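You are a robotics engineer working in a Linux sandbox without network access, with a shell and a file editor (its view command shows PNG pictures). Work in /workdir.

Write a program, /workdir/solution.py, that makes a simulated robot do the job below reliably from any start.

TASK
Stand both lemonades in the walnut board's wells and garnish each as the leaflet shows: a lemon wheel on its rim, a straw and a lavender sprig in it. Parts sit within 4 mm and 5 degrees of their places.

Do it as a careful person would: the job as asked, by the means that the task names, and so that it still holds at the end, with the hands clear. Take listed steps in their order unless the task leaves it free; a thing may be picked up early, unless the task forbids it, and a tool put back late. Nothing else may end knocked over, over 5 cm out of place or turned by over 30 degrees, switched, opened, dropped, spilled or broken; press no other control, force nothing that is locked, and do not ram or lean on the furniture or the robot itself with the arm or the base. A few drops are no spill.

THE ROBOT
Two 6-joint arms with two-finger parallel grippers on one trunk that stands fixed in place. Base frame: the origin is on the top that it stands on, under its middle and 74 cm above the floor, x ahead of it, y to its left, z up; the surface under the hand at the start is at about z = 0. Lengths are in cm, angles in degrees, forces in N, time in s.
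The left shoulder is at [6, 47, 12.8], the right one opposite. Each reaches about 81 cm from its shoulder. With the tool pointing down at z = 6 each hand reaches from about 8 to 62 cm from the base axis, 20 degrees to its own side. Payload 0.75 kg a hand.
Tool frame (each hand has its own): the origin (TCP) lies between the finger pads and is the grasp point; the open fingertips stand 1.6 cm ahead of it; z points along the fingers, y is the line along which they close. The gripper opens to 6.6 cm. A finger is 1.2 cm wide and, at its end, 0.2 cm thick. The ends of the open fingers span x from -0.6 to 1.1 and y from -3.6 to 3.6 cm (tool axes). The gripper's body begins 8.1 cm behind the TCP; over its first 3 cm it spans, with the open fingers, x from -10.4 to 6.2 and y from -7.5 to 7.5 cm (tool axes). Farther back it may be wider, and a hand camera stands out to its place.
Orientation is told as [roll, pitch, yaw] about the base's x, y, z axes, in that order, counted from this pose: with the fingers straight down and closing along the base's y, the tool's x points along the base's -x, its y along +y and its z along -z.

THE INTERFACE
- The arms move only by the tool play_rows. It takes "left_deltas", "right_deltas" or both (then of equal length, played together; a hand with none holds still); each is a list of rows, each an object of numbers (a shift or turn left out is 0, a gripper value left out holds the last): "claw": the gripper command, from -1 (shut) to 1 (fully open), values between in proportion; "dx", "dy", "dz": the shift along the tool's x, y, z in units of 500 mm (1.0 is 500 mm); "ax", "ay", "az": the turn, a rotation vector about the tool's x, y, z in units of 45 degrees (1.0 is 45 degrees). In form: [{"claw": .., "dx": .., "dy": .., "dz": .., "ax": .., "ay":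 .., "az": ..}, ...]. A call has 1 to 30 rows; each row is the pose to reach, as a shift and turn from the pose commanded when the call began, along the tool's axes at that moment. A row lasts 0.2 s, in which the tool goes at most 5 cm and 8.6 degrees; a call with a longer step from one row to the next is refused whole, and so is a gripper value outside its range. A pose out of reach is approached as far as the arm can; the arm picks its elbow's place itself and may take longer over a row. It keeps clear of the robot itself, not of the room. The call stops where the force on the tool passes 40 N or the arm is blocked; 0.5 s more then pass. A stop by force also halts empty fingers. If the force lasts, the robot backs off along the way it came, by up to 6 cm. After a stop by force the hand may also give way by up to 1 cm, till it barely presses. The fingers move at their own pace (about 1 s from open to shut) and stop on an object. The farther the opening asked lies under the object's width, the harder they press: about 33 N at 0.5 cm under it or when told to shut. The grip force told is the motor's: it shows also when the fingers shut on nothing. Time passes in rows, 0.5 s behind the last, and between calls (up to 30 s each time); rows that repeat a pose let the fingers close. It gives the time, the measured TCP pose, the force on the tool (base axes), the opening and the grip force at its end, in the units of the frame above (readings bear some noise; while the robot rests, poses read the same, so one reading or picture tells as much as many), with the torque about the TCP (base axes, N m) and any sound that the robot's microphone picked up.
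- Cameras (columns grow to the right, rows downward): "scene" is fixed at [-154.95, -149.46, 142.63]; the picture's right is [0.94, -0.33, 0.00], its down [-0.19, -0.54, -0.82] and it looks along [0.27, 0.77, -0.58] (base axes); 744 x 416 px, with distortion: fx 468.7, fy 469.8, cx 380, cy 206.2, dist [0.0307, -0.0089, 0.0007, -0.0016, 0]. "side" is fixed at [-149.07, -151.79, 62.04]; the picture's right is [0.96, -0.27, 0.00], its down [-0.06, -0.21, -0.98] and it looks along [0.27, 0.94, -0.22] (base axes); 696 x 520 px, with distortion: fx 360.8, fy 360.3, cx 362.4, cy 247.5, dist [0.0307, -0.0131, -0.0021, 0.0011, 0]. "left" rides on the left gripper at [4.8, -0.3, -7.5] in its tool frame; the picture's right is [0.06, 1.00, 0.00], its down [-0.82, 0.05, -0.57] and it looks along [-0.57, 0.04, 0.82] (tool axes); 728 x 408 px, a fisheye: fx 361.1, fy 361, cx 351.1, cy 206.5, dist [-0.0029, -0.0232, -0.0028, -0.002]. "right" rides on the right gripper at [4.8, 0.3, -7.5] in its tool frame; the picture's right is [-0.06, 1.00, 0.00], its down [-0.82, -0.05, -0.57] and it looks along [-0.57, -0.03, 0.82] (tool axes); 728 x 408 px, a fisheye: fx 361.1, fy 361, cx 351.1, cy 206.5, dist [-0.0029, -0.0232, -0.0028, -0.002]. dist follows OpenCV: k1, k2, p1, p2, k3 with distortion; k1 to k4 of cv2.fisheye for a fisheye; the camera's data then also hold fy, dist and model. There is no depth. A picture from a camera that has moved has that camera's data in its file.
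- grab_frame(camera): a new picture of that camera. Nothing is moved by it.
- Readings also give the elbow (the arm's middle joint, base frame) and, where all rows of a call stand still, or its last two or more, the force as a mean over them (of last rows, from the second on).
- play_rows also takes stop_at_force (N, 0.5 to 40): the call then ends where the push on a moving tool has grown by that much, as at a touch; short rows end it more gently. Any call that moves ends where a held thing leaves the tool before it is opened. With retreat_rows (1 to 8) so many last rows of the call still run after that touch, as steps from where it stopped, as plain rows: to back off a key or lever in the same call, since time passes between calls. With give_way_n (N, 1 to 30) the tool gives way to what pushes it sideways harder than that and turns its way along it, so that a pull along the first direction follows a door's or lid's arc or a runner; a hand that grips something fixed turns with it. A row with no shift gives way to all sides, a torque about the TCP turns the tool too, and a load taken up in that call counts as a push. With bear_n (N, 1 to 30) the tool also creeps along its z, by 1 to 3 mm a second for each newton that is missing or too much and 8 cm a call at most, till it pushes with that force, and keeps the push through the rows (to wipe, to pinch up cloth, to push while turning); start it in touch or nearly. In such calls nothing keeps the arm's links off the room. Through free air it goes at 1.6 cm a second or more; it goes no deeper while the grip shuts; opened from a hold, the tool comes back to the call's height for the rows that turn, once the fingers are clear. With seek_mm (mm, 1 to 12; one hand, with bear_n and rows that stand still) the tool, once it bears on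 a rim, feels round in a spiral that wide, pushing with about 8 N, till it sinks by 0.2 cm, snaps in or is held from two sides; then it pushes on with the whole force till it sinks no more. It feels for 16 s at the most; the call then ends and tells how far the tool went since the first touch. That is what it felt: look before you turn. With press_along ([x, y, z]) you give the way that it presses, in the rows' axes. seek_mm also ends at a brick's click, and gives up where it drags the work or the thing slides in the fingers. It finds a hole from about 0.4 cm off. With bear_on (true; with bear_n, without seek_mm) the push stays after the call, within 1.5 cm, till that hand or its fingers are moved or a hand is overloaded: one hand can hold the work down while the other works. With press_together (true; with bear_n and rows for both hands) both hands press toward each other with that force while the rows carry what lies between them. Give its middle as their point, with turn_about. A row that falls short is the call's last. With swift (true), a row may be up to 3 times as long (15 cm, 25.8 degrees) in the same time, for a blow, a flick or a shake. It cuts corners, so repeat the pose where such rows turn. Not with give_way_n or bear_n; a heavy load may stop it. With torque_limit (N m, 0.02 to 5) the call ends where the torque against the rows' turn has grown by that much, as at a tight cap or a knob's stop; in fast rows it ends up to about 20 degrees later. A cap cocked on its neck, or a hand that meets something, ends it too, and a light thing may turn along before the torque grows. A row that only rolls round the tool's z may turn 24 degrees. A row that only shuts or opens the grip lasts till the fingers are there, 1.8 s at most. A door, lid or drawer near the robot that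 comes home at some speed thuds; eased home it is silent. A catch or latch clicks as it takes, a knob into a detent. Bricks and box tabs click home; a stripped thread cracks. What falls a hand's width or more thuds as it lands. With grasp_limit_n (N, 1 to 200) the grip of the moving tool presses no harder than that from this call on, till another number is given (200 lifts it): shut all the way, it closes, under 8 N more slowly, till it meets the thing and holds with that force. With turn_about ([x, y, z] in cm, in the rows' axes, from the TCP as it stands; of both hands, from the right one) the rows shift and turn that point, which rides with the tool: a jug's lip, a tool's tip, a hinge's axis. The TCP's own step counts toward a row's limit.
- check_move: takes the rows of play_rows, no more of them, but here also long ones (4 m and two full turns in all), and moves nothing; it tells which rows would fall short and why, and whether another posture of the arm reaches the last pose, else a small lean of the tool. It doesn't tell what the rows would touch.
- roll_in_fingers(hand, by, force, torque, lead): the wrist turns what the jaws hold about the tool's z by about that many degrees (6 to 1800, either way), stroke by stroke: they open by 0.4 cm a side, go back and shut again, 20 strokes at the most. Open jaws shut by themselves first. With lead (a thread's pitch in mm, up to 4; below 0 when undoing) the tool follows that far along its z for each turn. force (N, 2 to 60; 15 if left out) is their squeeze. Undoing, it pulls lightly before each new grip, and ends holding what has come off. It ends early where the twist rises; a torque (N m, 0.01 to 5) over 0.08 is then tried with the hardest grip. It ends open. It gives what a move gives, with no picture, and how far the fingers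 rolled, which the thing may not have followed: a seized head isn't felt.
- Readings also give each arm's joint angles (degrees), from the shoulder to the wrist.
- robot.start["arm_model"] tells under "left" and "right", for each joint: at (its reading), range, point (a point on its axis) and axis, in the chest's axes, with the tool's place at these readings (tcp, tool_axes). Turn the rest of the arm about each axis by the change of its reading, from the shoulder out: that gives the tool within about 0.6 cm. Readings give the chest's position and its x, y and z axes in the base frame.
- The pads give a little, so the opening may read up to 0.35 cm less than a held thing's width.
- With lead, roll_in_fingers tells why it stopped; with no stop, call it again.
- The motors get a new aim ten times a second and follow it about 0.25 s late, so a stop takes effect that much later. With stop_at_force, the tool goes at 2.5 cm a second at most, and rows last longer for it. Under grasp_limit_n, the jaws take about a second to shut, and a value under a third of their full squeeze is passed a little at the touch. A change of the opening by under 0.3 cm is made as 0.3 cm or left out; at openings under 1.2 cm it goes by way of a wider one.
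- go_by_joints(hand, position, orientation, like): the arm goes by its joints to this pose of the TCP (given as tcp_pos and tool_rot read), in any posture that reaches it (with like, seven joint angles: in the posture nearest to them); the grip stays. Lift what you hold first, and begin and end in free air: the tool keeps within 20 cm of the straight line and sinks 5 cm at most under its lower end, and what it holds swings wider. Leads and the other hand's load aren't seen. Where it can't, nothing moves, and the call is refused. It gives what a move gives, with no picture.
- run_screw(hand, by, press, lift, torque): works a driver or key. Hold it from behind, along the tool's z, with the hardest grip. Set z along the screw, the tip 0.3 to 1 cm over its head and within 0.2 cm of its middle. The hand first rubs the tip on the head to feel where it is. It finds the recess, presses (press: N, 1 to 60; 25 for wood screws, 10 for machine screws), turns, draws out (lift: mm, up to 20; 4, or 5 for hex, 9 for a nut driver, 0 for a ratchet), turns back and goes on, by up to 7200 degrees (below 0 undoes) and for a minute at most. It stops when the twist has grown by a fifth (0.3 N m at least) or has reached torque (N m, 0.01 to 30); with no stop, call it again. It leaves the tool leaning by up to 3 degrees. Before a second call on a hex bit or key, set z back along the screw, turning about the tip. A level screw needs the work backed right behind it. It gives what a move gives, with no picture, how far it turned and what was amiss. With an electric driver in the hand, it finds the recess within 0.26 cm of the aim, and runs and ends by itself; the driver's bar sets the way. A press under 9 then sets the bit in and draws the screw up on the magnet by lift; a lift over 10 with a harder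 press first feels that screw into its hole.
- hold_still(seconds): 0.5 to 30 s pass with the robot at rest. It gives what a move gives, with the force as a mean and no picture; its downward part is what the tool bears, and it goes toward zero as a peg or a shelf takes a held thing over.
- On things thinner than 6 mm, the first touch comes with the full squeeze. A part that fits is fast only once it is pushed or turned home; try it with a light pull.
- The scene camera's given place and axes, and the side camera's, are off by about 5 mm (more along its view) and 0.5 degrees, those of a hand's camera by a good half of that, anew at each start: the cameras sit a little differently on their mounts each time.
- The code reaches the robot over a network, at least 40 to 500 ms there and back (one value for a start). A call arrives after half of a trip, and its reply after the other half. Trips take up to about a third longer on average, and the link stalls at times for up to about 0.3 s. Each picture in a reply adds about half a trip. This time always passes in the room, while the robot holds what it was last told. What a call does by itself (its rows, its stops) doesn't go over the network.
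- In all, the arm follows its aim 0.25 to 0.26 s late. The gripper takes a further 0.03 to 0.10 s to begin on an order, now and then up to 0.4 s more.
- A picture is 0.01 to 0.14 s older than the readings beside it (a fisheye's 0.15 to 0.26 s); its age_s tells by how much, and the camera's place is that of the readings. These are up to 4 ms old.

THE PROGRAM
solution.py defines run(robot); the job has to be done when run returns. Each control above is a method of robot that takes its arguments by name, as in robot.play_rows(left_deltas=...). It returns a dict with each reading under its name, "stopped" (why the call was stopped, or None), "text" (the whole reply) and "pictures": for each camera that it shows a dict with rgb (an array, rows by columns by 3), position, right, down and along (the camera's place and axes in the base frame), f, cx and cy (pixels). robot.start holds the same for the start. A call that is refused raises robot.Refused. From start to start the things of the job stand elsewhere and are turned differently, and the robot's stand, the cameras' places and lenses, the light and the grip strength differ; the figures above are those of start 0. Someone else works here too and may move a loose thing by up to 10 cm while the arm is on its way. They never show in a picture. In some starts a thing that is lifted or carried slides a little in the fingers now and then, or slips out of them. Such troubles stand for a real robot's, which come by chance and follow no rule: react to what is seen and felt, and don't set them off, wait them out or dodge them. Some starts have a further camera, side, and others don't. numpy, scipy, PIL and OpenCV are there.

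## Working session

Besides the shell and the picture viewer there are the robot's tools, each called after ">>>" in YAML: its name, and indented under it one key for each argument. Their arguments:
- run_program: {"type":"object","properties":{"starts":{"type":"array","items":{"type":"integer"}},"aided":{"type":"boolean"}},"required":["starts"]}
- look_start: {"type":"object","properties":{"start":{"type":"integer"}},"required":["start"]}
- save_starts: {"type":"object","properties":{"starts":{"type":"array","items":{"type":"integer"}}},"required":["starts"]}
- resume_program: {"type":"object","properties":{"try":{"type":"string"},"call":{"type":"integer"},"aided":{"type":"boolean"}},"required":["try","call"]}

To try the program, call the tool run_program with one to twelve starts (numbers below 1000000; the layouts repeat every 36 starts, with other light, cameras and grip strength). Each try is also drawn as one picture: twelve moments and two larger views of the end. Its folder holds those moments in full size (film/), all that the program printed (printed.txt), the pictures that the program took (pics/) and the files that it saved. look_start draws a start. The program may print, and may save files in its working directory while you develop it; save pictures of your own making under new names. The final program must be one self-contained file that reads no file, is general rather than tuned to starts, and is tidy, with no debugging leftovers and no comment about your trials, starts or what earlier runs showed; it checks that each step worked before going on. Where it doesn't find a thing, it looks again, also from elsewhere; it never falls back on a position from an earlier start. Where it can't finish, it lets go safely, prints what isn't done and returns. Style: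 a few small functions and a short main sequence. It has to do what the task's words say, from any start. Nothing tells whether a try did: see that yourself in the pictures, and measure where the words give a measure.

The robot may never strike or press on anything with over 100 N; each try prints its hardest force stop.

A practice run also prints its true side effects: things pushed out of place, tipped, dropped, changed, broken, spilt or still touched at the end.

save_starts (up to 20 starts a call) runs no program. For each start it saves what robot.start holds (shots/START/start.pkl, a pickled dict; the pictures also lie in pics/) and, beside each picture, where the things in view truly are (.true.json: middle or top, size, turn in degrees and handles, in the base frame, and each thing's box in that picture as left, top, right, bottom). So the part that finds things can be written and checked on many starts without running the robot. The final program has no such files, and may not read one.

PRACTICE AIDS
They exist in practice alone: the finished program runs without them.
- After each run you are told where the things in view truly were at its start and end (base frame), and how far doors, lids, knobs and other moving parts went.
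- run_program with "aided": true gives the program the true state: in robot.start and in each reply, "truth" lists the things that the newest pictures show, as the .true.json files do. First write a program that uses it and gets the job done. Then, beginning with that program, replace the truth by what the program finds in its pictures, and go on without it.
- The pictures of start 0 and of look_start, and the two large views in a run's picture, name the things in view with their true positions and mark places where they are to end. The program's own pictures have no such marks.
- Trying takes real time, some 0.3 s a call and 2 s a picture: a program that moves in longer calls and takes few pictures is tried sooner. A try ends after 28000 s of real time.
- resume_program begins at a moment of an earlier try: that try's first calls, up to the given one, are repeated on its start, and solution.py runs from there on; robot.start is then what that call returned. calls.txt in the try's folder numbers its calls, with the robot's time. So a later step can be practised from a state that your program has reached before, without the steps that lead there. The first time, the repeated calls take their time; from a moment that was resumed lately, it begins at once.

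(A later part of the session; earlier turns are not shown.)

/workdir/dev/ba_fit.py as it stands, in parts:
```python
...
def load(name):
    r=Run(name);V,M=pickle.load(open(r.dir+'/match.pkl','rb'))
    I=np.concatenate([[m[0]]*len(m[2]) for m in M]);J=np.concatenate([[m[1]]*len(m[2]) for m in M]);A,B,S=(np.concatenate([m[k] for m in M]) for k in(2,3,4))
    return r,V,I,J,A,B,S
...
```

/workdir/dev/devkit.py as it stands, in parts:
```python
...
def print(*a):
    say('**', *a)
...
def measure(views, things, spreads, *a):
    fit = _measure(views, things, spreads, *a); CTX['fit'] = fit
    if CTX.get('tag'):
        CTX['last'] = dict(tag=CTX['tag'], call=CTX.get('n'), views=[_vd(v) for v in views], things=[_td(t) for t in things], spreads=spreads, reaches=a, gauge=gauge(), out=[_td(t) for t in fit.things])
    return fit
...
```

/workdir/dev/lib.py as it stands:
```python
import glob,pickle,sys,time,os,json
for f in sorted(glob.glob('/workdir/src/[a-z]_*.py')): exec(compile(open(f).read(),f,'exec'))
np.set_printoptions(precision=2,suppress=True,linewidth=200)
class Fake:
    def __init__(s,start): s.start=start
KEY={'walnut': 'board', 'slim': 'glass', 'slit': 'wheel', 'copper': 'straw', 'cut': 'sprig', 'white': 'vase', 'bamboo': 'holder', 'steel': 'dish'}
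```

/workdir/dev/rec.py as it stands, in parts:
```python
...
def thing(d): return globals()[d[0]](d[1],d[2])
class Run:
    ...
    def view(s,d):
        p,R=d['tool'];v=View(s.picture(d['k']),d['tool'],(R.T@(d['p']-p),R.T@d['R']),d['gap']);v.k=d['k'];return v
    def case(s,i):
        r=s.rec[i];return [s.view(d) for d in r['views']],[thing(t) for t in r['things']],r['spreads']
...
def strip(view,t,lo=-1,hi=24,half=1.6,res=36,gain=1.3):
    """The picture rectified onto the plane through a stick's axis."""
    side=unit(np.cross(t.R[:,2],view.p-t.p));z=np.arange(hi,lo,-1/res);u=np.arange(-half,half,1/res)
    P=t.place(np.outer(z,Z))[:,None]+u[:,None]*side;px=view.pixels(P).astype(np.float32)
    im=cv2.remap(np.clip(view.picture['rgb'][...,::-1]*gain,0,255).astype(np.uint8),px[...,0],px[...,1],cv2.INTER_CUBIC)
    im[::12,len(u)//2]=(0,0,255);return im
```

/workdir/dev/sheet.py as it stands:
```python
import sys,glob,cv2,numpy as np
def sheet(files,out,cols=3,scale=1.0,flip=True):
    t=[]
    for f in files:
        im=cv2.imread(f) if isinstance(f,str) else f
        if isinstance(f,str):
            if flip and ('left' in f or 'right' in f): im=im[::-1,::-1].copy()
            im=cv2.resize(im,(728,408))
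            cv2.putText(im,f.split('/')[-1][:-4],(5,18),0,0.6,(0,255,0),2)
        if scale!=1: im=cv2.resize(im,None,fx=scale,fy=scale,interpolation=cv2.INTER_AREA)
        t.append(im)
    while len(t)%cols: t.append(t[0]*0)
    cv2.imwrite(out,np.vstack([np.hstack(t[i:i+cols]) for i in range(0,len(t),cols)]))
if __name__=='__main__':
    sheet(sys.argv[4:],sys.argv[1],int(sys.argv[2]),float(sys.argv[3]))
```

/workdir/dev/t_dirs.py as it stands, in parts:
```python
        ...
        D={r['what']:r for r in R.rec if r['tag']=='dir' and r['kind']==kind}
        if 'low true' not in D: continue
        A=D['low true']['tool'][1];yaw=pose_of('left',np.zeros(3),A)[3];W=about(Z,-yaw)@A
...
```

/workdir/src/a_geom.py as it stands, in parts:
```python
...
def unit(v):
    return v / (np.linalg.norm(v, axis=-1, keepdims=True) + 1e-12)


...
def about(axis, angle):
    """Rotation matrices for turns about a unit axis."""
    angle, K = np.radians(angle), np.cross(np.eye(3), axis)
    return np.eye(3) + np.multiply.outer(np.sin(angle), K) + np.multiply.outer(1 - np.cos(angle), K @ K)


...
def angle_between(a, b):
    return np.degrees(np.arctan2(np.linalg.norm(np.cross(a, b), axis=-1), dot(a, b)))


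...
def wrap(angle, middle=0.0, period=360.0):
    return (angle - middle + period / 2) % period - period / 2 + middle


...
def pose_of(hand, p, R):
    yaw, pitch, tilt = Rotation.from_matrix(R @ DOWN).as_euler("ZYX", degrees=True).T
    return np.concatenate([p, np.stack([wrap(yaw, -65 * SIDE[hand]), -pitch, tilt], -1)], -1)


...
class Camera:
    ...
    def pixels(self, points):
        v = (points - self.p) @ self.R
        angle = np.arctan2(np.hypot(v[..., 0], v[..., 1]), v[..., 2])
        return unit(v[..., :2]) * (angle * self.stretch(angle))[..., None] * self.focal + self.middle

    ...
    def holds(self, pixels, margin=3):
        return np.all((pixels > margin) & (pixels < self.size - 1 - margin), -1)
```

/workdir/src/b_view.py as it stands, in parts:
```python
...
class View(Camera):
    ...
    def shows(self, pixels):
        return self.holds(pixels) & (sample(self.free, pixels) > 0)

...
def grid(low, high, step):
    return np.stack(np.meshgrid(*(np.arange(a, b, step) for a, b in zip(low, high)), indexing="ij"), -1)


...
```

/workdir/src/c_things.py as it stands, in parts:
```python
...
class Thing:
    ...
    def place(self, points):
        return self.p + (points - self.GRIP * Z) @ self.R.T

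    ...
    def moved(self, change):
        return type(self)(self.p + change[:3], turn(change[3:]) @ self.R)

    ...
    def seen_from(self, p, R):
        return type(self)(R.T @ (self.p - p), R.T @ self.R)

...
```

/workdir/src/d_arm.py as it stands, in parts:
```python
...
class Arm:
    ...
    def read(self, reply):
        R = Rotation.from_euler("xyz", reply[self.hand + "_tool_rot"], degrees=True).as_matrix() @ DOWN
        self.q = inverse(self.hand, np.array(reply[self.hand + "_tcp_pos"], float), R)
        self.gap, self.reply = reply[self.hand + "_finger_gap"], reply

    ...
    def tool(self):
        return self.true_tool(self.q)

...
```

```bash
cd /workdir; cat > /tmp/h.py <<'E'
exec(open('/workdir/dev/rec.py').read())
ims=[];D=[]
for d in sorted(glob.glob('/workdir/runs/021_*'))+sorted(glob.glob('/workdir/runs/02[45]_*')):
    if not os.path.exists(d+'/rec.pkl'): continue
    R=Run(d.split('/')[-1])
    for i,r in enumerate(R.rec):
        if r['tag']=='plumb' and r['things'][0][0]=='Stem':
            views,things,sp=R.case(i);fit=measure(views,things,sp,*r['reaches']);t=fit.things[0]
            for v in fit.views:
                side=unit(np.cross(t.R[:,2],v.p-t.p));z=np.arange(-1,24,.05);u=np.arange(-1.2,1.2001,.02)
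                px=v.pixels(t.place(np.outer(z,Z))[:,None]+u[:,None]*side)
                S=np.stack([v.at(k,px) for k in('light','red','yellow')]+[v.shows(px)],-1).astype(np.float16)
                D.append(dict(run=d[-10:],i=i,S=S,dist=np.linalg.norm(v.p-t.place(16*Z)),el=90-angle_between(v.p-t.place(16*Z),Z)))
                if len(D)%13==0 and len(ims)<20: ims.append(strip(v,t,half=1,res=38,gain=1.4))
pickle.dump(D,open('/tmp/strips.pkl','wb'));print(len(D),np.percentile([d['dist'] for d in D],[10,50,90]),np.percentile([d['el'] for d in D],[10,50,90]))
cv2.imwrite('/tmp/a.png',np.hstack(ims))
E
python3 /tmp/h.py
```

```text
255 [16.88 21.25 29.92] [-19.64 -10.2    0.93]
```

View /tmp/a.png

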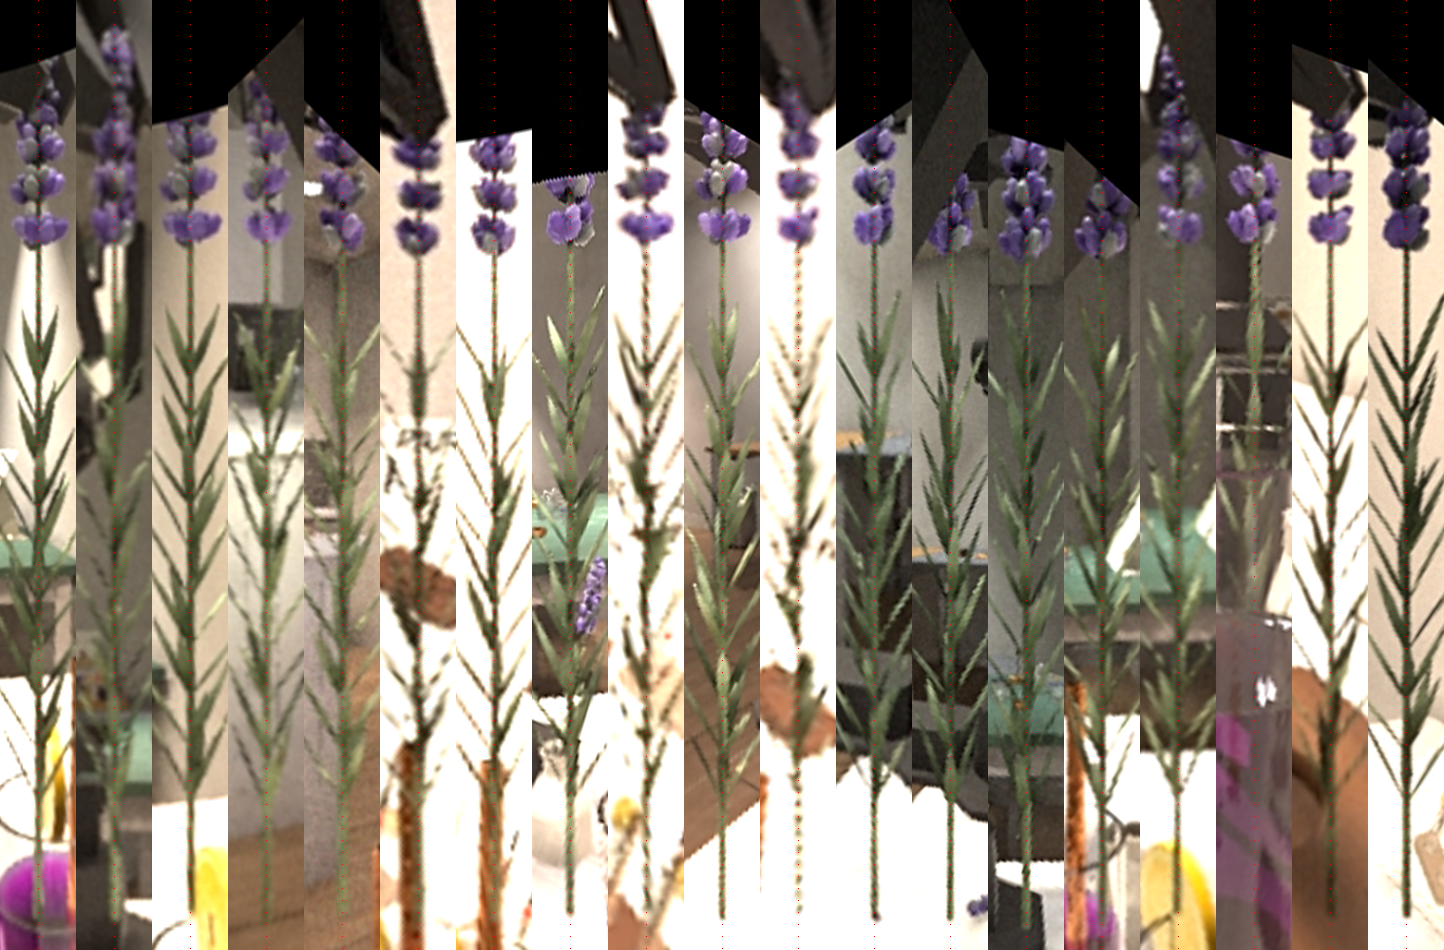

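```bash
cd /workdir; cat > /tmp/h2.py <<'E'
import pickle,numpy as np
from scipy.ndimage import gaussian_filter1d as g1, map_coordinates as mc
np.set_printoptions(precision=3,suppress=True)
D=pickle.load(open('/tmp/strips.pkl','rb'));z=np.arange(-1,24,.05);u=np.arange(-1.2,1.2001,.02)
def sh(A,d): return np.roll(A,-int(round(d/.02)),1)
def ridge(A,h,e): return np.minimum(sh(A,h+e)-sh(A,h-e),sh(A,-h-e)-sh(A,-h+e))
def fit(M,lo,hi):
    k=(z>=lo)&(z<=hi);zz=z[k];M=M[k];mid=(lo+hi)/2
    a=np.arange(-.12,.1201,.004);s=np.radians(np.arange(-1.2,1.2001,.02))
    U=(a[:,None,None]+s[None,:,None]*(zz-mid)+1.2)/.02
    sc=mc(M,[np.broadcast_to(np.arange(len(zz)),U.shape),U],order=1).sum(-1)
    i,j=np.unravel_index(np.argmax(sc),sc.shape);return np.degrees(s[j]),sc.max()/len(zz)
def maps(d,kind):
    S=d['S'].astype(np.float32);L,R,Yl,ok=np.moveaxis(S,-1,0);px=d['dist']/361;h=max(.8*px,.1);e=.8*px
    if kind=='old': M=10*np.maximum(ridge(L,h,e),0)*(R<0)+40*np.maximum(ridge(R,h+.5*px,e),0);return np.sqrt(np.minimum(M,4))*ok
    if kind=='lin': M=10*np.maximum(ridge(L,h,e),0)*(R<0.05)+40*np.maximum(ridge(R,h+.5*px,e),0);return M/(1+.3*M.max(1,keepdims=True))*ok
    if kind=='dark': M=10*np.maximum(ridge(L,h,e),0);return M/(1+.5*M.max(1,keepdims=True))*ok
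    if kind=='green': M=40*np.maximum(ridge(R,h+.5*px,e),0);return M/(1+.5*M.max(1,keepdims=True))*ok
D=D[::2]
W=np.array([fit(maps(d,'lin'),.2,17.6) for d in D])
for kind in('old','lin','dark','green'):
    w=np.array([fit(maps(d,kind),.2,17.6) for d in D]);P=np.array([fit(maps(d,kind),11,20.8) for d in D]);e=P[:,0]-W[:,0];ew=w[:,0]-W[:,0];near=np.array([d['dist']<20 for d in D])
    print(kind,'whole vs ref mad %.3f'%(1.48*np.median(np.abs(ew))),'partial: rms %.3f mad %.3f near mad %.3f'%(e.std(),1.48*np.median(np.abs(e)),1.48*np.median(np.abs(e[near]))))
E
python3 /tmp/h2.py
```

```text
old whole vs ref mad 0.089 partial: rms 0.567 mad 0.414 near mad 0.340
lin whole vs ref mad 0.000 partial: rms 0.457 mad 0.133 near mad 0.044
dark whole vs ref mad 0.059 partial: rms 0.598 mad 0.355 near mad 0.222
green whole vs ref mad 0.118 partial: rms 0.653 mad 0.592 near mad 0.503
```

```bash
cd /workdir; cat > /tmp/sl.py <<'E'
exec(open('/workdir/dev/rec.py').read())
def track(held,before,after,name='light',half=.35,sig=4):
    cells=grid((-half,held.GRIP-4.6),(half+.01,held.LENGTH-.2),.035);up=held.R[:,2];ahead=np.cross(Y,up)
    def slid(x): return held.moved(np.r_[x[0]*up+x[1]*Y,x[2]*Y+x[3]*ahead])
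    def px(view,x): return view.pixels(view.tool[0]+(slid(x).place(cells[...,1:]*Z)+cells[...,:1]*Y)@view.tool[1].T)
    w=before.holds(px(before,np.zeros(4)),14)
    def patch(view,x):
        im=view.at(name,px(view,x));im=im-gaussian_filter(im,sig);return w*im/np.sqrt(gaussian_filter(im**2,3*sig)+1e-4)
    ref=patch(before,np.zeros(4));f=lambda x:(patch(after,x)-ref).ravel()
    x0=min((np.r_[a,0,0,0] for a in np.arange(-.7,.7,.04)),key=lambda x:np.sum(f(x)**2))
    r=least_squares(f,x0+1e-3,loss='soft_l1',f_scale=.5,x_scale=[.03,.03,1,1],diff_step=None,jac=lambda x:np.array([(f(x+d)-f(x-d))/(2*d.sum()) for d in np.diag([.01,.01,.2,.2])]).T,max_nfev=12)
    return slid(r.x),r.x,np.mean(r.fun**2)/np.mean(ref**2)
for n in ['025_start0','025_start2','025_start8','024_start3']:
    R=Run(n);print(n);D={r['what']:r for r in R.rec if r['tag']=='dir' and r['kind']=='Sprig'}
    r=[r for r in R.rec if r['tag']=='compare' and r['things'][0][0]=='Sprig'][1];d0=r['views'][-1];first=R.view(d0);held=thing(r['out'][0]).seen_from(*first.tool)
    first=R.view(dict(d0,k=D['beside true']['k']-6));A=D['low true']['tool'][1];W=about(Z,-pose_of('left',np.zeros(3),A)[3])@A
    for what in('hover true','beside true','low true'):
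        out=[]
        for name in('light','yellow'):
            T=[track(held,first,R.view(dict(d0,k=D[what]['k']-j)),name) for j in (10,8,5,3,1)]
            L=np.array([np.degrees(W@(t[0].R[:,2]-held.R[:,2]))[:2] for t in T]);out+=[name,L[:,0],'left %.2f+-%.2f'%(L[:,1].mean(),L[:,1].std()),'res %.2f'%np.mean([t[2] for t in T])]
        print('  ',what,np.degrees(W@(D[what]['d']-D['beside true']['d']))[:2],*out)
E
python3 /tmp/sl.py
```

```text
025_start0
   hover true [-0.71  0.2 ] light [-0.64 -0.37 -0.36 -0.06  0.14] left -0.13+-0.03 res 0.62 yellow [-0.94 -0.66 -0.66 -0.59 -0.63] left 0.22+-0.03 res 0.26
   beside true [0. 0.] light [-0.15 -0.14  0.06  0.05  0.14] left -0.02+-0.01 res 0.16 yellow [-0.06 -0.22 -0.1  -0.11 -0.02] left 0.02+-0.03 res 0.09
   low true [0.35 0.07] light [0.1  0.5  0.51 0.48 0.23] left 0.03+-0.02 res 0.54 yellow [0.81 0.95 0.5  0.8  0.7 ] left 0.15+-0.08 res 0.43
025_start2
   hover true [-0.05 -0.04] light [ 0.09  0.12  0.09 -0.05  0.14] left -0.10+-0.04 res 0.49 yellow [-0.6  -0.48 -0.5  -0.43 -0.48] left -0.20+-0.05 res 0.19
   beside true [0. 0.] light [0.02 0.17 0.03 0.1  0.12] left -0.02+-0.02 res 0.17 yellow [-0.05 -0.15 -0.08 -0.14 -0.16] left -0.08+-0.04 res 0.07
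   low true [-0.05 -0.01] light [ 0.03 -0.   -0.01  0.18  0.2 ] left -0.03+-0.01 res 0.43 yellow [-0.11 -0.1   0.05 -0.08  0.08] left -0.15+-0.06 res 0.27
025_start8
   hover true [-0.14  0.27] light [ 0.07 -0.01 -0.15 -0.33 -0.22] left -0.08+-0.09 res 0.55 yellow [-0.36 -0.52 -0.47 -0.41 -0.33] left 0.03+-0.02 res 0.13
   beside true [0. 0.] light [ 0.03 -0.04 -0.06 -0.02 -0.02] left 0.01+-0.02 res 0.07 yellow [-0.08 -0.05 -0.07 -0.02 -0.02] left -0.03+-0.01 res 0.03
   low true [0.07 0.01] light [0.17 0.26 0.18 0.23 0.27] left -0.05+-0.02 res 0.33 yellow [-0.03  0.04  0.02  0.02  0.04] left -0.05+-0.02 res 0.11
024_start3
   hover true [-0.49 -0.03] light [-0.74 -0.68 -1.09 -0.93 -0.84] left 0.12+-0.09 res 0.46 yellow [-0.71 -0.55 -0.9  -0.84 -0.54] left 0.19+-0.04 res 0.16
   beside true [0. 0.] light [ 0.06 -0.02 -0.03  0.05  0.09] left 0.08+-0.05 res 0.16 yellow [ 0.12 -0.08 -0.1  -0.02  0.01] left 0.03+-0.08 res 0.05
   low true [-0.11 -0.01] light [0.07 0.55 0.13 0.31 0.33] left 0.17+-0.02 res 0.70 yellow [0.76 0.93 0.85 0.8  0.92] left 0.20+-0.03 res 0.19
```

```bash
cd /workdir; python3 - <<'E'
exec(open('/workdir/dev/rec.py').read())
for n in (0,2,4,7,8):
    R=Run(f'021_start{n}');last={};print(n)
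    rel=[int(l.split()[0]) for l in open(R.dir+'/out.txt') if 'grip 6.6 right' in l][:4];print(' releases',rel)
    b=[t for p in R.pics for t in p['truth'] or [] if 'board' in t['name']][-1];B=about(Z,wrap(b['yaw'],90,180));G={}
    for k,p in enumerate(R.pics):
        for t in p['truth'] or []:
            v=(np.array(t['centre'])-np.r_[b['centre'][:2],0])@B;s=np.sign(v[0]);w=np.array([v[0]*s-6,-v[1],v[2]])
            if t['name'].startswith('slim') and abs(v[2]-8.3)<.1: G[s]=w
            if t['name'].startswith('slit') and 15<v[2]<19.5 and abs(v[1])<2:
                st=(tuple(t['centre']),t['yaw'],t['tilt'])
                if st!=last.get(s): print('  ',int(s),p['call'],w,'vs glass',(w-G[s])[:2],'yaw',wrap(t['yaw']-b['yaw'],0,180),'tilt',t['tilt'])
                last[s]=st
E
```

```text
0
 releases [340, 412, 472, 531]
   1 268 [ 2.53  0.11 18.8 ] vs glass [2.71 0.11] yaw 0.0 tilt 0
   1 272 [ 2.53  0.11 19.  ] vs glass [2.71 0.11] yaw 0.0 tilt 0
   1 285 [ 2.52  0.01 15.6 ] vs glass [2.71 0.01] yaw 0.0 tilt 1
   1 289 [ 2.52  0.01 16.  ] vs glass [2.71 0.01] yaw 0.0 tilt 1
   1 318 [ 2.52  0.01 18.6 ] vs glass [2.71 0.01] yaw -1.0 tilt 1
   1 322 [ 2.42  0.01 18.9 ] vs glass [2.61 0.02] yaw -1.0 tilt 1
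   1 334 [ 2.63  0.2  15.6 ] vs glass [2.72 0.21] yaw -1.0 tilt 1
   1 337 [ 2.63  0.2  15.7 ] vs glass [2.72 0.21] yaw -1.0 tilt 1
   1 339 [ 2.63  0.2  15.8 ] vs glass [2.72 0.21] yaw -1.0 tilt 1
   1 344 [ 2.63  0.2  15.4 ] vs glass [2.72 0.21] yaw -1.0 tilt 2
   -1 390 [ 2.81  0.12 18.7 ] vs glass [2.6  0.08] yaw 0.0 tilt 1
   -1 406 [ 2.81  0.21 15.4 ] vs glass [2.6  0.08] yaw 1.0 tilt 0
   -1 416 [ 2.81  0.21 15.4 ] vs glass [2.7  0.09] yaw 1.0 tilt 2
2
 releases [326, 400, 469, 526]
   1 301 [ 2.83 -0.18 18.8 ] vs glass [ 2.71 -0.01] yaw 0.0 tilt 2
   1 304 [ 2.83 -0.18 18.9 ] vs glass [ 2.71 -0.01] yaw 0.0 tilt 2
   1 306 [ 2.83 -0.18 18.9 ] vs glass [ 2.71 -0.01] yaw 0.0 tilt 1
   1 319 [ 2.94 -0.28 15.4 ] vs glass [ 2.81 -0.1 ] yaw 0.0 tilt 2
   1 323 [ 2.93 -0.18 15.4 ] vs glass [ 2.81 -0.  ] yaw 0.0 tilt 2
   1 330 [ 2.83 -0.18 15.4 ] vs glass [ 2.71 -0.01] yaw 0.0 tilt 2
   -1 378 [ 2.61 -0.2  18.8 ] vs glass [ 2.6  -0.08] yaw 0.0 tilt 1
   1 394 [ 2.93 -0.18 15.4 ] vs glass [ 2.81 -0.  ] yaw 0.0 tilt 2
   -1 394 [ 2.42  0.01 15.5 ] vs glass [2.51 0.12] yaw 0.0 tilt 1
   -1 397 [ 2.52  0.01 15.4 ] vs glass [2.61 0.12] yaw 0.0 tilt 1
   -1 661 [ 2.52  0.01 15.4 ] vs glass [2.61 0.12] yaw 0.0 tilt 2
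   1 666 [ 2.93 -0.18 15.4 ] vs glass [ 2.71 -0.01] yaw 1.0 tilt 2
   1 696 [ 2.91  0.12 15.4 ] vs glass [2.69 0.29] yaw 7.0 tilt 2
   1 825 [ 2.81  0.21 15.4 ] vs glass [2.58 0.38] yaw 6.0 tilt 2
   1 1059 [ 2.81  0.21 15.4 ] vs glass [2.58 0.38] yaw 5.0 tilt 2
4
 releases [293, 362, 428, 495]
   1 272 [ 2.49 -0.26 18.8 ] vs glass [ 2.64 -0.14] yaw 1.0 tilt 1
   1 275 [ 2.49 -0.26 19.  ] vs glass [ 2.64 -0.14] yaw 1.0 tilt 1
   1 286 [ 2.44 -0.04 15.5 ] vs glass [2.6  0.07] yaw 2.0 tilt 2
   1 297 [ 2.44 -0.04 15.4 ] vs glass [2.6  0.07] yaw 2.0 tilt 2
   -1 342 [ 2.46 -0.05 18.8 ] vs glass [ 2.47 -0.  ] yaw 0.0 tilt 1
   -1 346 [ 2.46 -0.05 18.8 ] vs glass [ 2.47 -0.  ] yaw 1.0 tilt 1
   -1 356 [ 2.56 -0.03 15.5 ] vs glass [2.57 0.02] yaw 1.0 tilt 1
   -1 366 [ 2.56 -0.03 15.4 ] vs glass [2.57 0.02] yaw 1.0 tilt 2
   -1 712 [ 2.56 -0.03 15.4 ] vs glass [2.57 0.02] yaw 2.0 tilt 2
   -1 742 [ 2.61 -0.22 15.4 ] vs glass [ 2.62 -0.17] yaw 4.0 tilt 1
   -1 927 [ 2.61 -0.22 15.4 ] vs glass [ 2.62 -0.17] yaw 4.0 tilt 2
   -1 1141 [ 2.63 -0.32 15.4 ] vs glass [ 2.64 -0.27] yaw 5.0 tilt 2
   -1 1299 [ 2.63 -0.32 15.4 ] vs glass [ 2.64 -0.27] yaw 3.0 tilt 2
   1 1429 [ 2.54 -0.07 15.4 ] vs glass [2.69 0.05] yaw 1.0 tilt 2
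   1 1557 [ 2.51 -0.16 15.4 ] vs glass [ 2.67 -0.05] yaw 0.0 tilt 2
7
 releases [542, 613, 686, 747]
   1 520 [ 2.68 -0.25 18.8 ] vs glass [ 2.79 -0.07] yaw -2.0 tilt 1
   1 536 [ 2.68 -0.25 15.6 ] vs glass [ 2.69 -0.1 ] yaw -2.0 tilt 0
   1 539 [ 2.68 -0.25 15.7 ] vs glass [ 2.69 -0.1 ] yaw -2.0 tilt 0
   1 546 [ 2.66 -0.16 15.4 ] vs glass [2.67 0.  ] yaw -2.0 tilt 2
   -1 594 [ 2.78 -0.18 18.6 ] vs glass [2.79 0.07] yaw 1.0 tilt 1
   -1 597 [ 2.69 -0.16 18.7 ] vs glass [2.69 0.1 ] yaw 1.0 tilt 1
   -1 607 [ 2.59 -0.14 15.4 ] vs glass [2.59 0.12] yaw 2.0 tilt 1
   -1 720 [ 2.59 -0.14 15.4 ] vs glass [2.57 0.02] yaw 2.0 tilt 2
8
 releases [340, 412, 474, 544]
   1 319 [ 2.69 -0.   18.8 ] vs glass [2.82 0.  ] yaw 1.0 tilt 1
   1 322 [ 2.69 -0.   18.9 ] vs glass [2.82 0.  ] yaw 1.0 tilt 1
   1 334 [ 2.73 -0.1  15.5 ] vs glass [ 2.86 -0.09] yaw 2.0 tilt 2
   1 337 [ 2.64 -0.13 15.5 ] vs glass [ 2.68 -0.17] yaw 2.0 tilt 2
   1 344 [ 2.73 -0.1  15.4 ] vs glass [ 2.77 -0.13] yaw 2.0 tilt 2
   -1 388 [ 2.69  0.   18.8 ] vs glass [2.68 0.17] yaw -1.0 tilt 1
   -1 391 [ 2.69  0.   18.9 ] vs glass [2.68 0.17] yaw -1.0 tilt 1
   1 406 [ 2.64 -0.13 15.4 ] vs glass [ 2.68 -0.17] yaw 2.0 tilt 2
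   -1 406 [ 2.84 -0.17 15.7 ] vs glass [ 2.82 -0.  ] yaw 2.0 tilt 2
   -1 416 [ 2.8  -0.26 15.4 ] vs glass [ 2.78 -0.1 ] yaw 1.0 tilt 1
   -1 478 [ 2.8  -0.26 15.4 ] vs glass [ 2.78 -0.1 ] yaw 1.0 tilt 2
   1 621 [ 2.64 -0.13 15.4 ] vs glass [ 2.77 -0.13] yaw 0.0 tilt 2
   1 653 [ 2.64 -0.13 15.4 ] vs glass [ 2.77 -0.13] yaw -1.0 tilt 2
   -1 744 [ 2.8  -0.26 15.4 ] vs glass [ 2.78 -0.1 ] yaw 2.0 tilt 2
   -1 774 [ 2.8  -0.26 15.4 ] vs glass [ 2.78 -0.1 ] yaw 4.0 tilt 2
   1 839 [ 2.64 -0.13 15.4 ] vs glass [ 2.77 -0.13] yaw 0.0 tilt 2
   1 1492 [ 2.64 -0.13 15.4 ] vs glass [ 2.77 -0.13] yaw -1.0 tilt 2
```

```bash
cd /workdir && wc -l src/*.py && cat src/a_geom.py src/b_view.py
```

```text
  163 src/a_geom.py
  171 src/b_view.py
  303 src/c_things.py
  203 src/d_arm.py
  135 src/e_plan.py
  164 src/f_cell.py
  256 src/g_steps.py
   71 src/z_main.py
 1466 total
"""Two garnished lemonades on the walnut board.

Both arms first calibrate themselves on the board with their hand cameras. The left arm then
stands the glasses in the wells, the right arm sets the lemon wheels and the straws, and the left
arm adds the lavender. Every step is aimed by sight and checked afterwards.

Lengths are in cm and angles in degrees. A pose is [x, y, z, yaw, pitch, tilt] of the TCP: the
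fingers point down, lean by pitch toward the heading yaw, and by tilt to its left.
"""
from collections import Counter
from copy import copy
from itertools import product
from types import SimpleNamespace

import cv2
import numpy as np
from scipy.ndimage import gaussian_filter, gaussian_filter1d, map_coordinates, maximum_filter1d
from scipy.optimize import least_squares
from scipy.spatial.transform import Rotation

X, Y, Z = np.eye(3)
DOWN = np.diag([-1.0, 1.0, -1.0])
SIDE = {"left": 1, "right": -1}
UPPER_ARM, FOREARM, HAND, KINK = 30.594, 30.0, 19.97, 11.31
JOINT_LOW = np.array([-170, -100, 16, -165, 22, -168])
JOINT_HIGH = np.array([170, 66, 165, 165, 122, 168])
OPEN = 6.6
FRICTION = np.array([0.17, 0.5, 0.5, 0.15, 0.13, 0.15])  # half of each joint's dead band


class Trouble(Exception):
    """A step cannot be done as planned."""


class Missing(Trouble):
    """A thing is not where it ought to be."""


# ---------------------------------------------------------------- geometry

def unit(v):
    return v / (np.linalg.norm(v, axis=-1, keepdims=True) + 1e-12)


def dot(a, b):
    return np.sum(a * b, -1)


def turn(vector):
    """Rotation matrices for rotation vectors in degrees."""
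    return Rotation.from_rotvec(np.radians(vector)).as_matrix()


def turned_by(R):
    return np.degrees(Rotation.from_matrix(R).as_rotvec())


def about(axis, angle):
    """Rotation matrices for turns about a unit axis."""
    angle, K = np.radians(angle), np.cross(np.eye(3), axis)
    return np.eye(3) + np.multiply.outer(np.sin(angle), K) + np.multiply.outer(1 - np.cos(angle), K @ K)


def swing(a, b):
    """The least turn from one unit vector to another."""
    return turn(unit(np.cross(a, b)) * angle_between(a, b))


def angle_between(a, b):
    return np.degrees(np.arctan2(np.linalg.norm(np.cross(a, b), axis=-1), dot(a, b)))


def heading(angle):
    return about(Z, angle) @ X


def bearing(v):
    return np.degrees(np.arctan2(v[..., 1], v[..., 0]))


def wrap(angle, middle=0.0, period=360.0):
    return (angle - middle + period / 2) % period - period / 2 + middle


def ring(n):
    return heading(np.arange(n) * 360.0 / n)


def axes_of(pose):
    """The tool's axes at a pose, as columns."""
    return about(Z, pose[..., 3]) @ about(Y, -pose[..., 4]) @ about(X, pose[..., 5]) @ DOWN


def pose_of(hand, p, R):
    yaw, pitch, tilt = Rotation.from_matrix(R @ DOWN).as_euler("ZYX", degrees=True).T
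    return np.concatenate([p, np.stack([wrap(yaw, -65 * SIDE[hand]), -pitch, tilt], -1)], -1)


def shifted(poses, by):
    return poses + np.concatenate([by, 0 * by], -1)


def backed(poses, distance):
    """Poses drawn back along the fingers."""
    return shifted(poses, -distance * axes_of(poses)[..., 2])


def shoulder(hand):
    return np.array([6.0, 47.0 * SIDE[hand], 12.8])


def forward(hand, q):
    """TCP, tool axes, elbow and wrist for joint angles."""
    s, (q1, q2, q3, q4, q5, q6) = SIDE[hand], np.moveaxis(q, -1, 0)
    waist = about(Z, -s * q1)
    elbow = shoulder(hand) + UPPER_ARM * (waist @ about(Y, q2 + KINK))[..., 2]
    fore = waist @ about(Y, q2 + q3)
    wrist = elbow + FOREARM * fore[..., 2]
    R = fore @ about(Z, -s * q4) @ about(Y, q5) @ about(Z, -s * q6)
    return wrist + HAND * R[..., 2], R, elbow, wrist


def inverse(hand, p, R):
    """Joint angles for a TCP and tool axes; out of reach, the elbow comes out past its limit."""
    s, w = SIDE[hand], p - HAND * R[..., 2] - shoulder(hand)
    d = np.linalg.norm(w, axis=-1)
    lean = np.degrees(np.arccos(w[..., 2] / d))
    up, down = (np.degrees(np.arccos(np.clip((a * a + d * d - b * b) / (2 * a * d), -1, 1)))
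                for a, b in ((UPPER_ARM, FOREARM), (FOREARM, UPPER_ARM)))
    fore = about(Z, bearing(w)) @ about(Y, lean + down)
    W = np.swapaxes(fore, -1, -2) @ R
    q4 = np.degrees(np.arctan2(W[..., 1, 2], W[..., 0, 2]))
    q5 = np.degrees(np.arccos(np.clip(W[..., 2, 2], -1, 1)))
    q6 = np.degrees(np.arctan2(W[..., 2, 1], -W[..., 2, 0]))
    return np.stack([-s * bearing(w), lean - up - KINK, up + down + KINK, -s * q4, q5, -s * q6], -1)


class Camera:
    """A fisheye picture and where it was taken from."""

    def __init__(self, picture, p, R):
        self.picture, self.p, self.R = picture, p, R
        self.focal = np.array([picture["f"], picture["fy"]])
        self.middle = np.array([picture["cx"], picture["cy"]])
        self.size = np.array(picture["rgb"].shape[1::-1])

    def stretch(self, angle):
        return np.polyval(np.r_[self.picture["dist"][::-1], 1], np.minimum(angle, 1.25) ** 2)

    def pixels(self, points):
        v = (points - self.p) @ self.R
        angle = np.arctan2(np.hypot(v[..., 0], v[..., 1]), v[..., 2])
        return unit(v[..., :2]) * (angle * self.stretch(angle))[..., None] * self.focal + self.middle

    def rays(self, pixels):
        m = (pixels - self.middle) / self.focal
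        angle = radius = np.linalg.norm(m, axis=-1, keepdims=True)
        for _ in range(8):
            angle = radius / self.stretch(angle)
        return np.concatenate([unit(m) * np.sin(angle), np.cos(angle)], -1) @ self.R.T

    def holds(self, pixels, margin=3):
        return np.all((pixels > margin) & (pixels < self.size - 1 - margin), -1)


# ---------------------------------------------------------------- pictures

# A finger in tool axes, y counted from its pad: the edges that the hand's camera sees, and its hull.
FINGER_EDGES = np.array([[1.71, 2.17, -2.78], [0.86, 0.03, 1.70], [-0.13, -0.01, 1.58], [-2.42, 0.64, -4.70]])
FINGER_HULL = np.vstack([FINGER_EDGES, [[2.3, 2.7, -5.0], [2.15, 2.65, -3.5], [2.15, 0.6, -3.5], [1.8, 3.2, -6.5],
                                        [-2.9, 0.7, -6.2], [-2.0, 3.4, -7.0], [1.5, 0.6, -7.0]]])
# Hues as ranges of log(red / green) and of log(green / blue) in white light.
HUES = {"walnut": (0.12, 0.55, 0.05, 0.5), "lemon": (-0.1, 0.25, 0.55, 3.0), "copper": (0.32, 0.9, 0.3, 1.3),
        "drink": (0.18, 1.0, -1.0, -0.15), "bloom": (-0.05, 0.32, -1.0, -0.15), "leaf": (-0.6, -0.03, 0.08, 0.9)}


def finger_points(points, gap):
    """Points of both fingers at an opening."""
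    return ((points + Y * gap / 2) * np.array([[[1, 1, 1]], [[1, -1, 1]]])).reshape(-1, 3)


def sample(image, pixels):
    return map_coordinates(image, [pixels[..., 1], pixels[..., 0]], order=1, mode="nearest")


class View(Camera):
    """A hand camera's picture with its colour maps and the part of it that the fingers leave free."""

    def __init__(self, picture, tool, mount, gap):
        super().__init__(picture, *mount)
        hidden = np.zeros(self.size[::-1], np.uint8)
        for hull in finger_points(FINGER_HULL, gap).reshape(2, -1, 3):
            pixels = self.pixels(np.linspace(hull[:, None], hull[None], 5).reshape(-1, 3))
            cv2.fillConvexPoly(hidden, cv2.convexHull(pixels.astype(np.int32)), 1)
        self.free = 1 - cv2.dilate(hidden, np.ones((7, 7)))
        self.tool, self.gap, self.p, self.R = tool, gap, tool[0] + tool[1] @ mount[0], tool[1] @ mount[1]
        rgb = picture["rgb"].astype(np.float32) + 6
        grey = (rgb.min(2) > 80) & (rgb.max(2) < np.minimum(255, 1.35 * rgb.min(2)))
        if grey.sum() > 500:
            rgb /= np.median(rgb[grey] / rgb[grey].mean(1, keepdims=True), 0)
        red, green, blue = np.log(cv2.GaussianBlur(rgb, (0, 0), 0.7)).transpose(2, 0, 1)
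        self.maps = {"light": np.log(rgb.mean(2)), "blue": rgb[..., 2] / 255, "red": red - green, "yellow": green - blue}

    def at(self, name, pixels):
        if name in self.maps:
            return sample(self.maps[name], pixels)
        red, yellow = self.at("red", pixels), self.at("yellow", pixels)
        if name == "warm":
            return red + yellow
        limits = HUES[name]
        inside = np.min([red - limits[0], limits[1] - red, yellow - limits[2], limits[3] - yellow], 0)
        return np.clip(0.5 + inside / 0.1, 0, 1)

    def shows(self, pixels):
        return self.holds(pixels) & (sample(self.free, pixels) > 0)

    def moved(self, change):
        """This view with the camera shifted and turned about the TCP."""
        other, D, (p, R) = copy(self), turn(change[3:]), self.tool
        other.tool, other.p, other.R = (p + change[:3], D @ R), p + change[:3] + D @ (self.p - p), D @ self.R
        return other


def probe(view, thing, curve, steps):
    """Look across one curve of a thing's outline.

    Gives, for its points in view: where they are, how their pixels move across the curve with them,
    the curve's normals in the picture, and how much each step along these looks like the edge.
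    """
    points, along, outward, response = curve
    points = thing.place(points)
    shown = view.shows(view.pixels(points))
    points, along, outward = points[shown], along[shown] @ thing.R.T, outward[shown] @ thing.R.T
    pixels = view.pixels(points)
    slopes = (view.pixels(points[:, None] + 0.01 * np.eye(3)) - pixels[:, None]) / 0.01
    normals = unit(np.einsum("ni,nij->nj", along, slopes))[:, ::-1] * [1, -1]
    normals *= np.sign(np.einsum("ni,nij,nj->n", outward, slopes, normals))[:, None]
    slopes = dot(slopes, normals[:, None])

    def spots(offset):
        return pixels[:, None] + (steps + offset)[..., None] * normals[:, None]

    strength = response(lambda name, d=0: view.at(name, spots(d)), np.linalg.norm(slopes, axis=1, keepdims=True))
    return points, slopes, normals, np.maximum(strength, 0) * view.shows(spots(0))


def find_edges(view, thing, reach):
    """Seek a thing's outline in a picture, within reach of where it ought to be.

    Gives the outline's points in view, their slopes, how many pixels outward their edges lie
    (nan where there is none), and the number of each point's curve.
    """
    steps = np.linspace(-1, 1, 49) * max(2.5, reach * view.focal[0] / np.linalg.norm(thing.p - view.p))
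    parts = [probe(view, thing, curve, steps) for curve in thing.outline(thing.local(view.p))]
    points, slopes, normals, strength = map(np.concatenate, zip(*parts))
    strength = gaussian_filter1d(strength, max(0.5, 0.4 / (steps[1] - steps[0])), axis=1)
    crests = np.sqrt(np.minimum(strength, 4)) * (strength > 1) * (strength == maximum_filter1d(strength, 3, axis=1))
    crests[:, [0, -1]] = 0
    shifts = (np.linspace(0, 1, 9)[:, None, None] * ring(32)[:, :2]).reshape(-1, 2)
    index = np.rint((normals @ shifts.T + 1) * 24).astype(int)
    votes = np.take_along_axis(gaussian_filter1d(crests, 2.5, axis=1), index, 1).sum(0) * (1 - 0.3 * dot(shifts, shifts))
    crests *= np.exp(-((np.arange(49) - index[:, [np.argmax(votes)]]) / 14) ** 2)
    gaps = np.where(crests.max(1) > 0.05, steps[np.argmax(crests, 1)], np.nan)
    return points, slopes, gaps, np.repeat(range(len(parts)), [len(part[0]) for part in parts])


def spread(shift, angle):
    """How far something may be off its pose: along x, y and z, then about them."""
    return np.r_[np.broadcast_to(shift, 3), np.broadcast_to(angle, 3)] + 1e-4


FIXED, STRAY = spread(0, 0), spread(0.15, 0.25)  # a view to go by, and one from another posture


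def measure(views, things, spreads, reaches=(0.8, 0.4, 0.15, 0.08)):
    """Shift and turn views and things, within their spreads, till the outlines lie on the pictures' edges.

    The result has the moved views and things, their covariance, and for each view and thing how many
    points of the outline are in view (shown) and how many lie on an edge (hits).
    """
    n, spreads = len(views), np.concatenate(spreads)
    x = np.zeros(len(spreads))
    for reach in reaches:
        moved = [item.moved(change) for item, change in zip([*views, *things], x.reshape(-1, 6))]
        rows, notes = [], []
        for i, j in product(range(n), range(n, len(moved))):
            points, slopes, gaps, curves = find_edges(moved[i], moved[j], reach)
            row = np.zeros((len(points), len(moved), 6))
            for k, centre, sign in ((i, moved[i].tool[0], -1), (j, moved[j].p, 1)):
                row[:, k] = sign * np.c_[slopes, np.radians(np.cross(points - centre, slopes))]
            pair, scale = i * len(things) + j - n, np.linalg.norm(slopes, axis=1)
            rows.append(row.reshape(len(points), len(x)))
            notes.append(np.c_[gaps, np.hypot(0.4, moved[j].FUZZ * scale), 0.2 * reach * scale, 10 * pair + curves])
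        gaps, error, slack, curves = np.vstack(notes).T
        found, pairs = ~np.isnan(gaps), (curves // 10).astype(int)
        step, covariance, misses = solve(np.vstack(rows)[found], gaps[found], error[found], slack[found],
                                         curves[found], x, spreads)
        x = x + step
    moved = [item.moved(change) for item, change in zip([*views, *things], x.reshape(-1, 6))]
    shown, hits = (np.bincount(chosen, minlength=n * len(things)).reshape(n, -1)
                   for chosen in (pairs, pairs[found][np.abs(misses) < 2 * error[found]]))
    return SimpleNamespace(views=moved[:n], things=moved[n:], covariance=covariance, shown=shown, hits=hits)


def quality(fit, thing=0, views=slice(None)):
    """About the share of a thing's outline that a measurement found in some of its views."""
    return fit.hits[views, thing].sum() / (fit.shown[views, thing].sum() + 30)


def solve(slopes, gaps, error, slack, curves, x, spreads):
    """One robust step of measure. Blur and glare may make each curve as a whole seem a little wider or thinner."""
    member = curves[:, None] == np.unique(curves)
    A, prior = np.c_[slopes, member], np.r_[spreads, np.full(member.shape[1], 0.5)] ** -2
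    x, misses = np.pad(x, (0, member.shape[1])), np.zeros(len(gaps))
    trust = 1 / (error ** 2 * np.maximum(1, member @ member.sum(0) / 20))
    for _ in range(6):
        weight = trust / (1 + (misses / np.maximum(error, slack)) ** 2) ** 1.5
        covariance = np.linalg.inv(A.T * weight @ A + np.diag(prior))
        step = covariance @ (A.T @ (weight * gaps) - prior * x)
        misses = gaps - A @ step
    return step[:len(spreads)], covariance[:len(spreads), :len(spreads)], misses


def grid(low, high, step):
    return np.stack(np.meshgrid(*(np.arange(a, b, step) for a, b in zip(low, high)), indexing="ij"), -1)


def peaks(score, cells, count, apart):
    """The best cells of a score, no two of them close together."""
    score, cells, best = score.ravel().copy(), cells.reshape(score.size, -1), []
    while len(best) < count and score.max() > 0:
        best.append(cells[np.argmax(score)])
        score[np.linalg.norm(cells[:, :2] - best[-1][:2], axis=1) < apart] = 0
    return best
```

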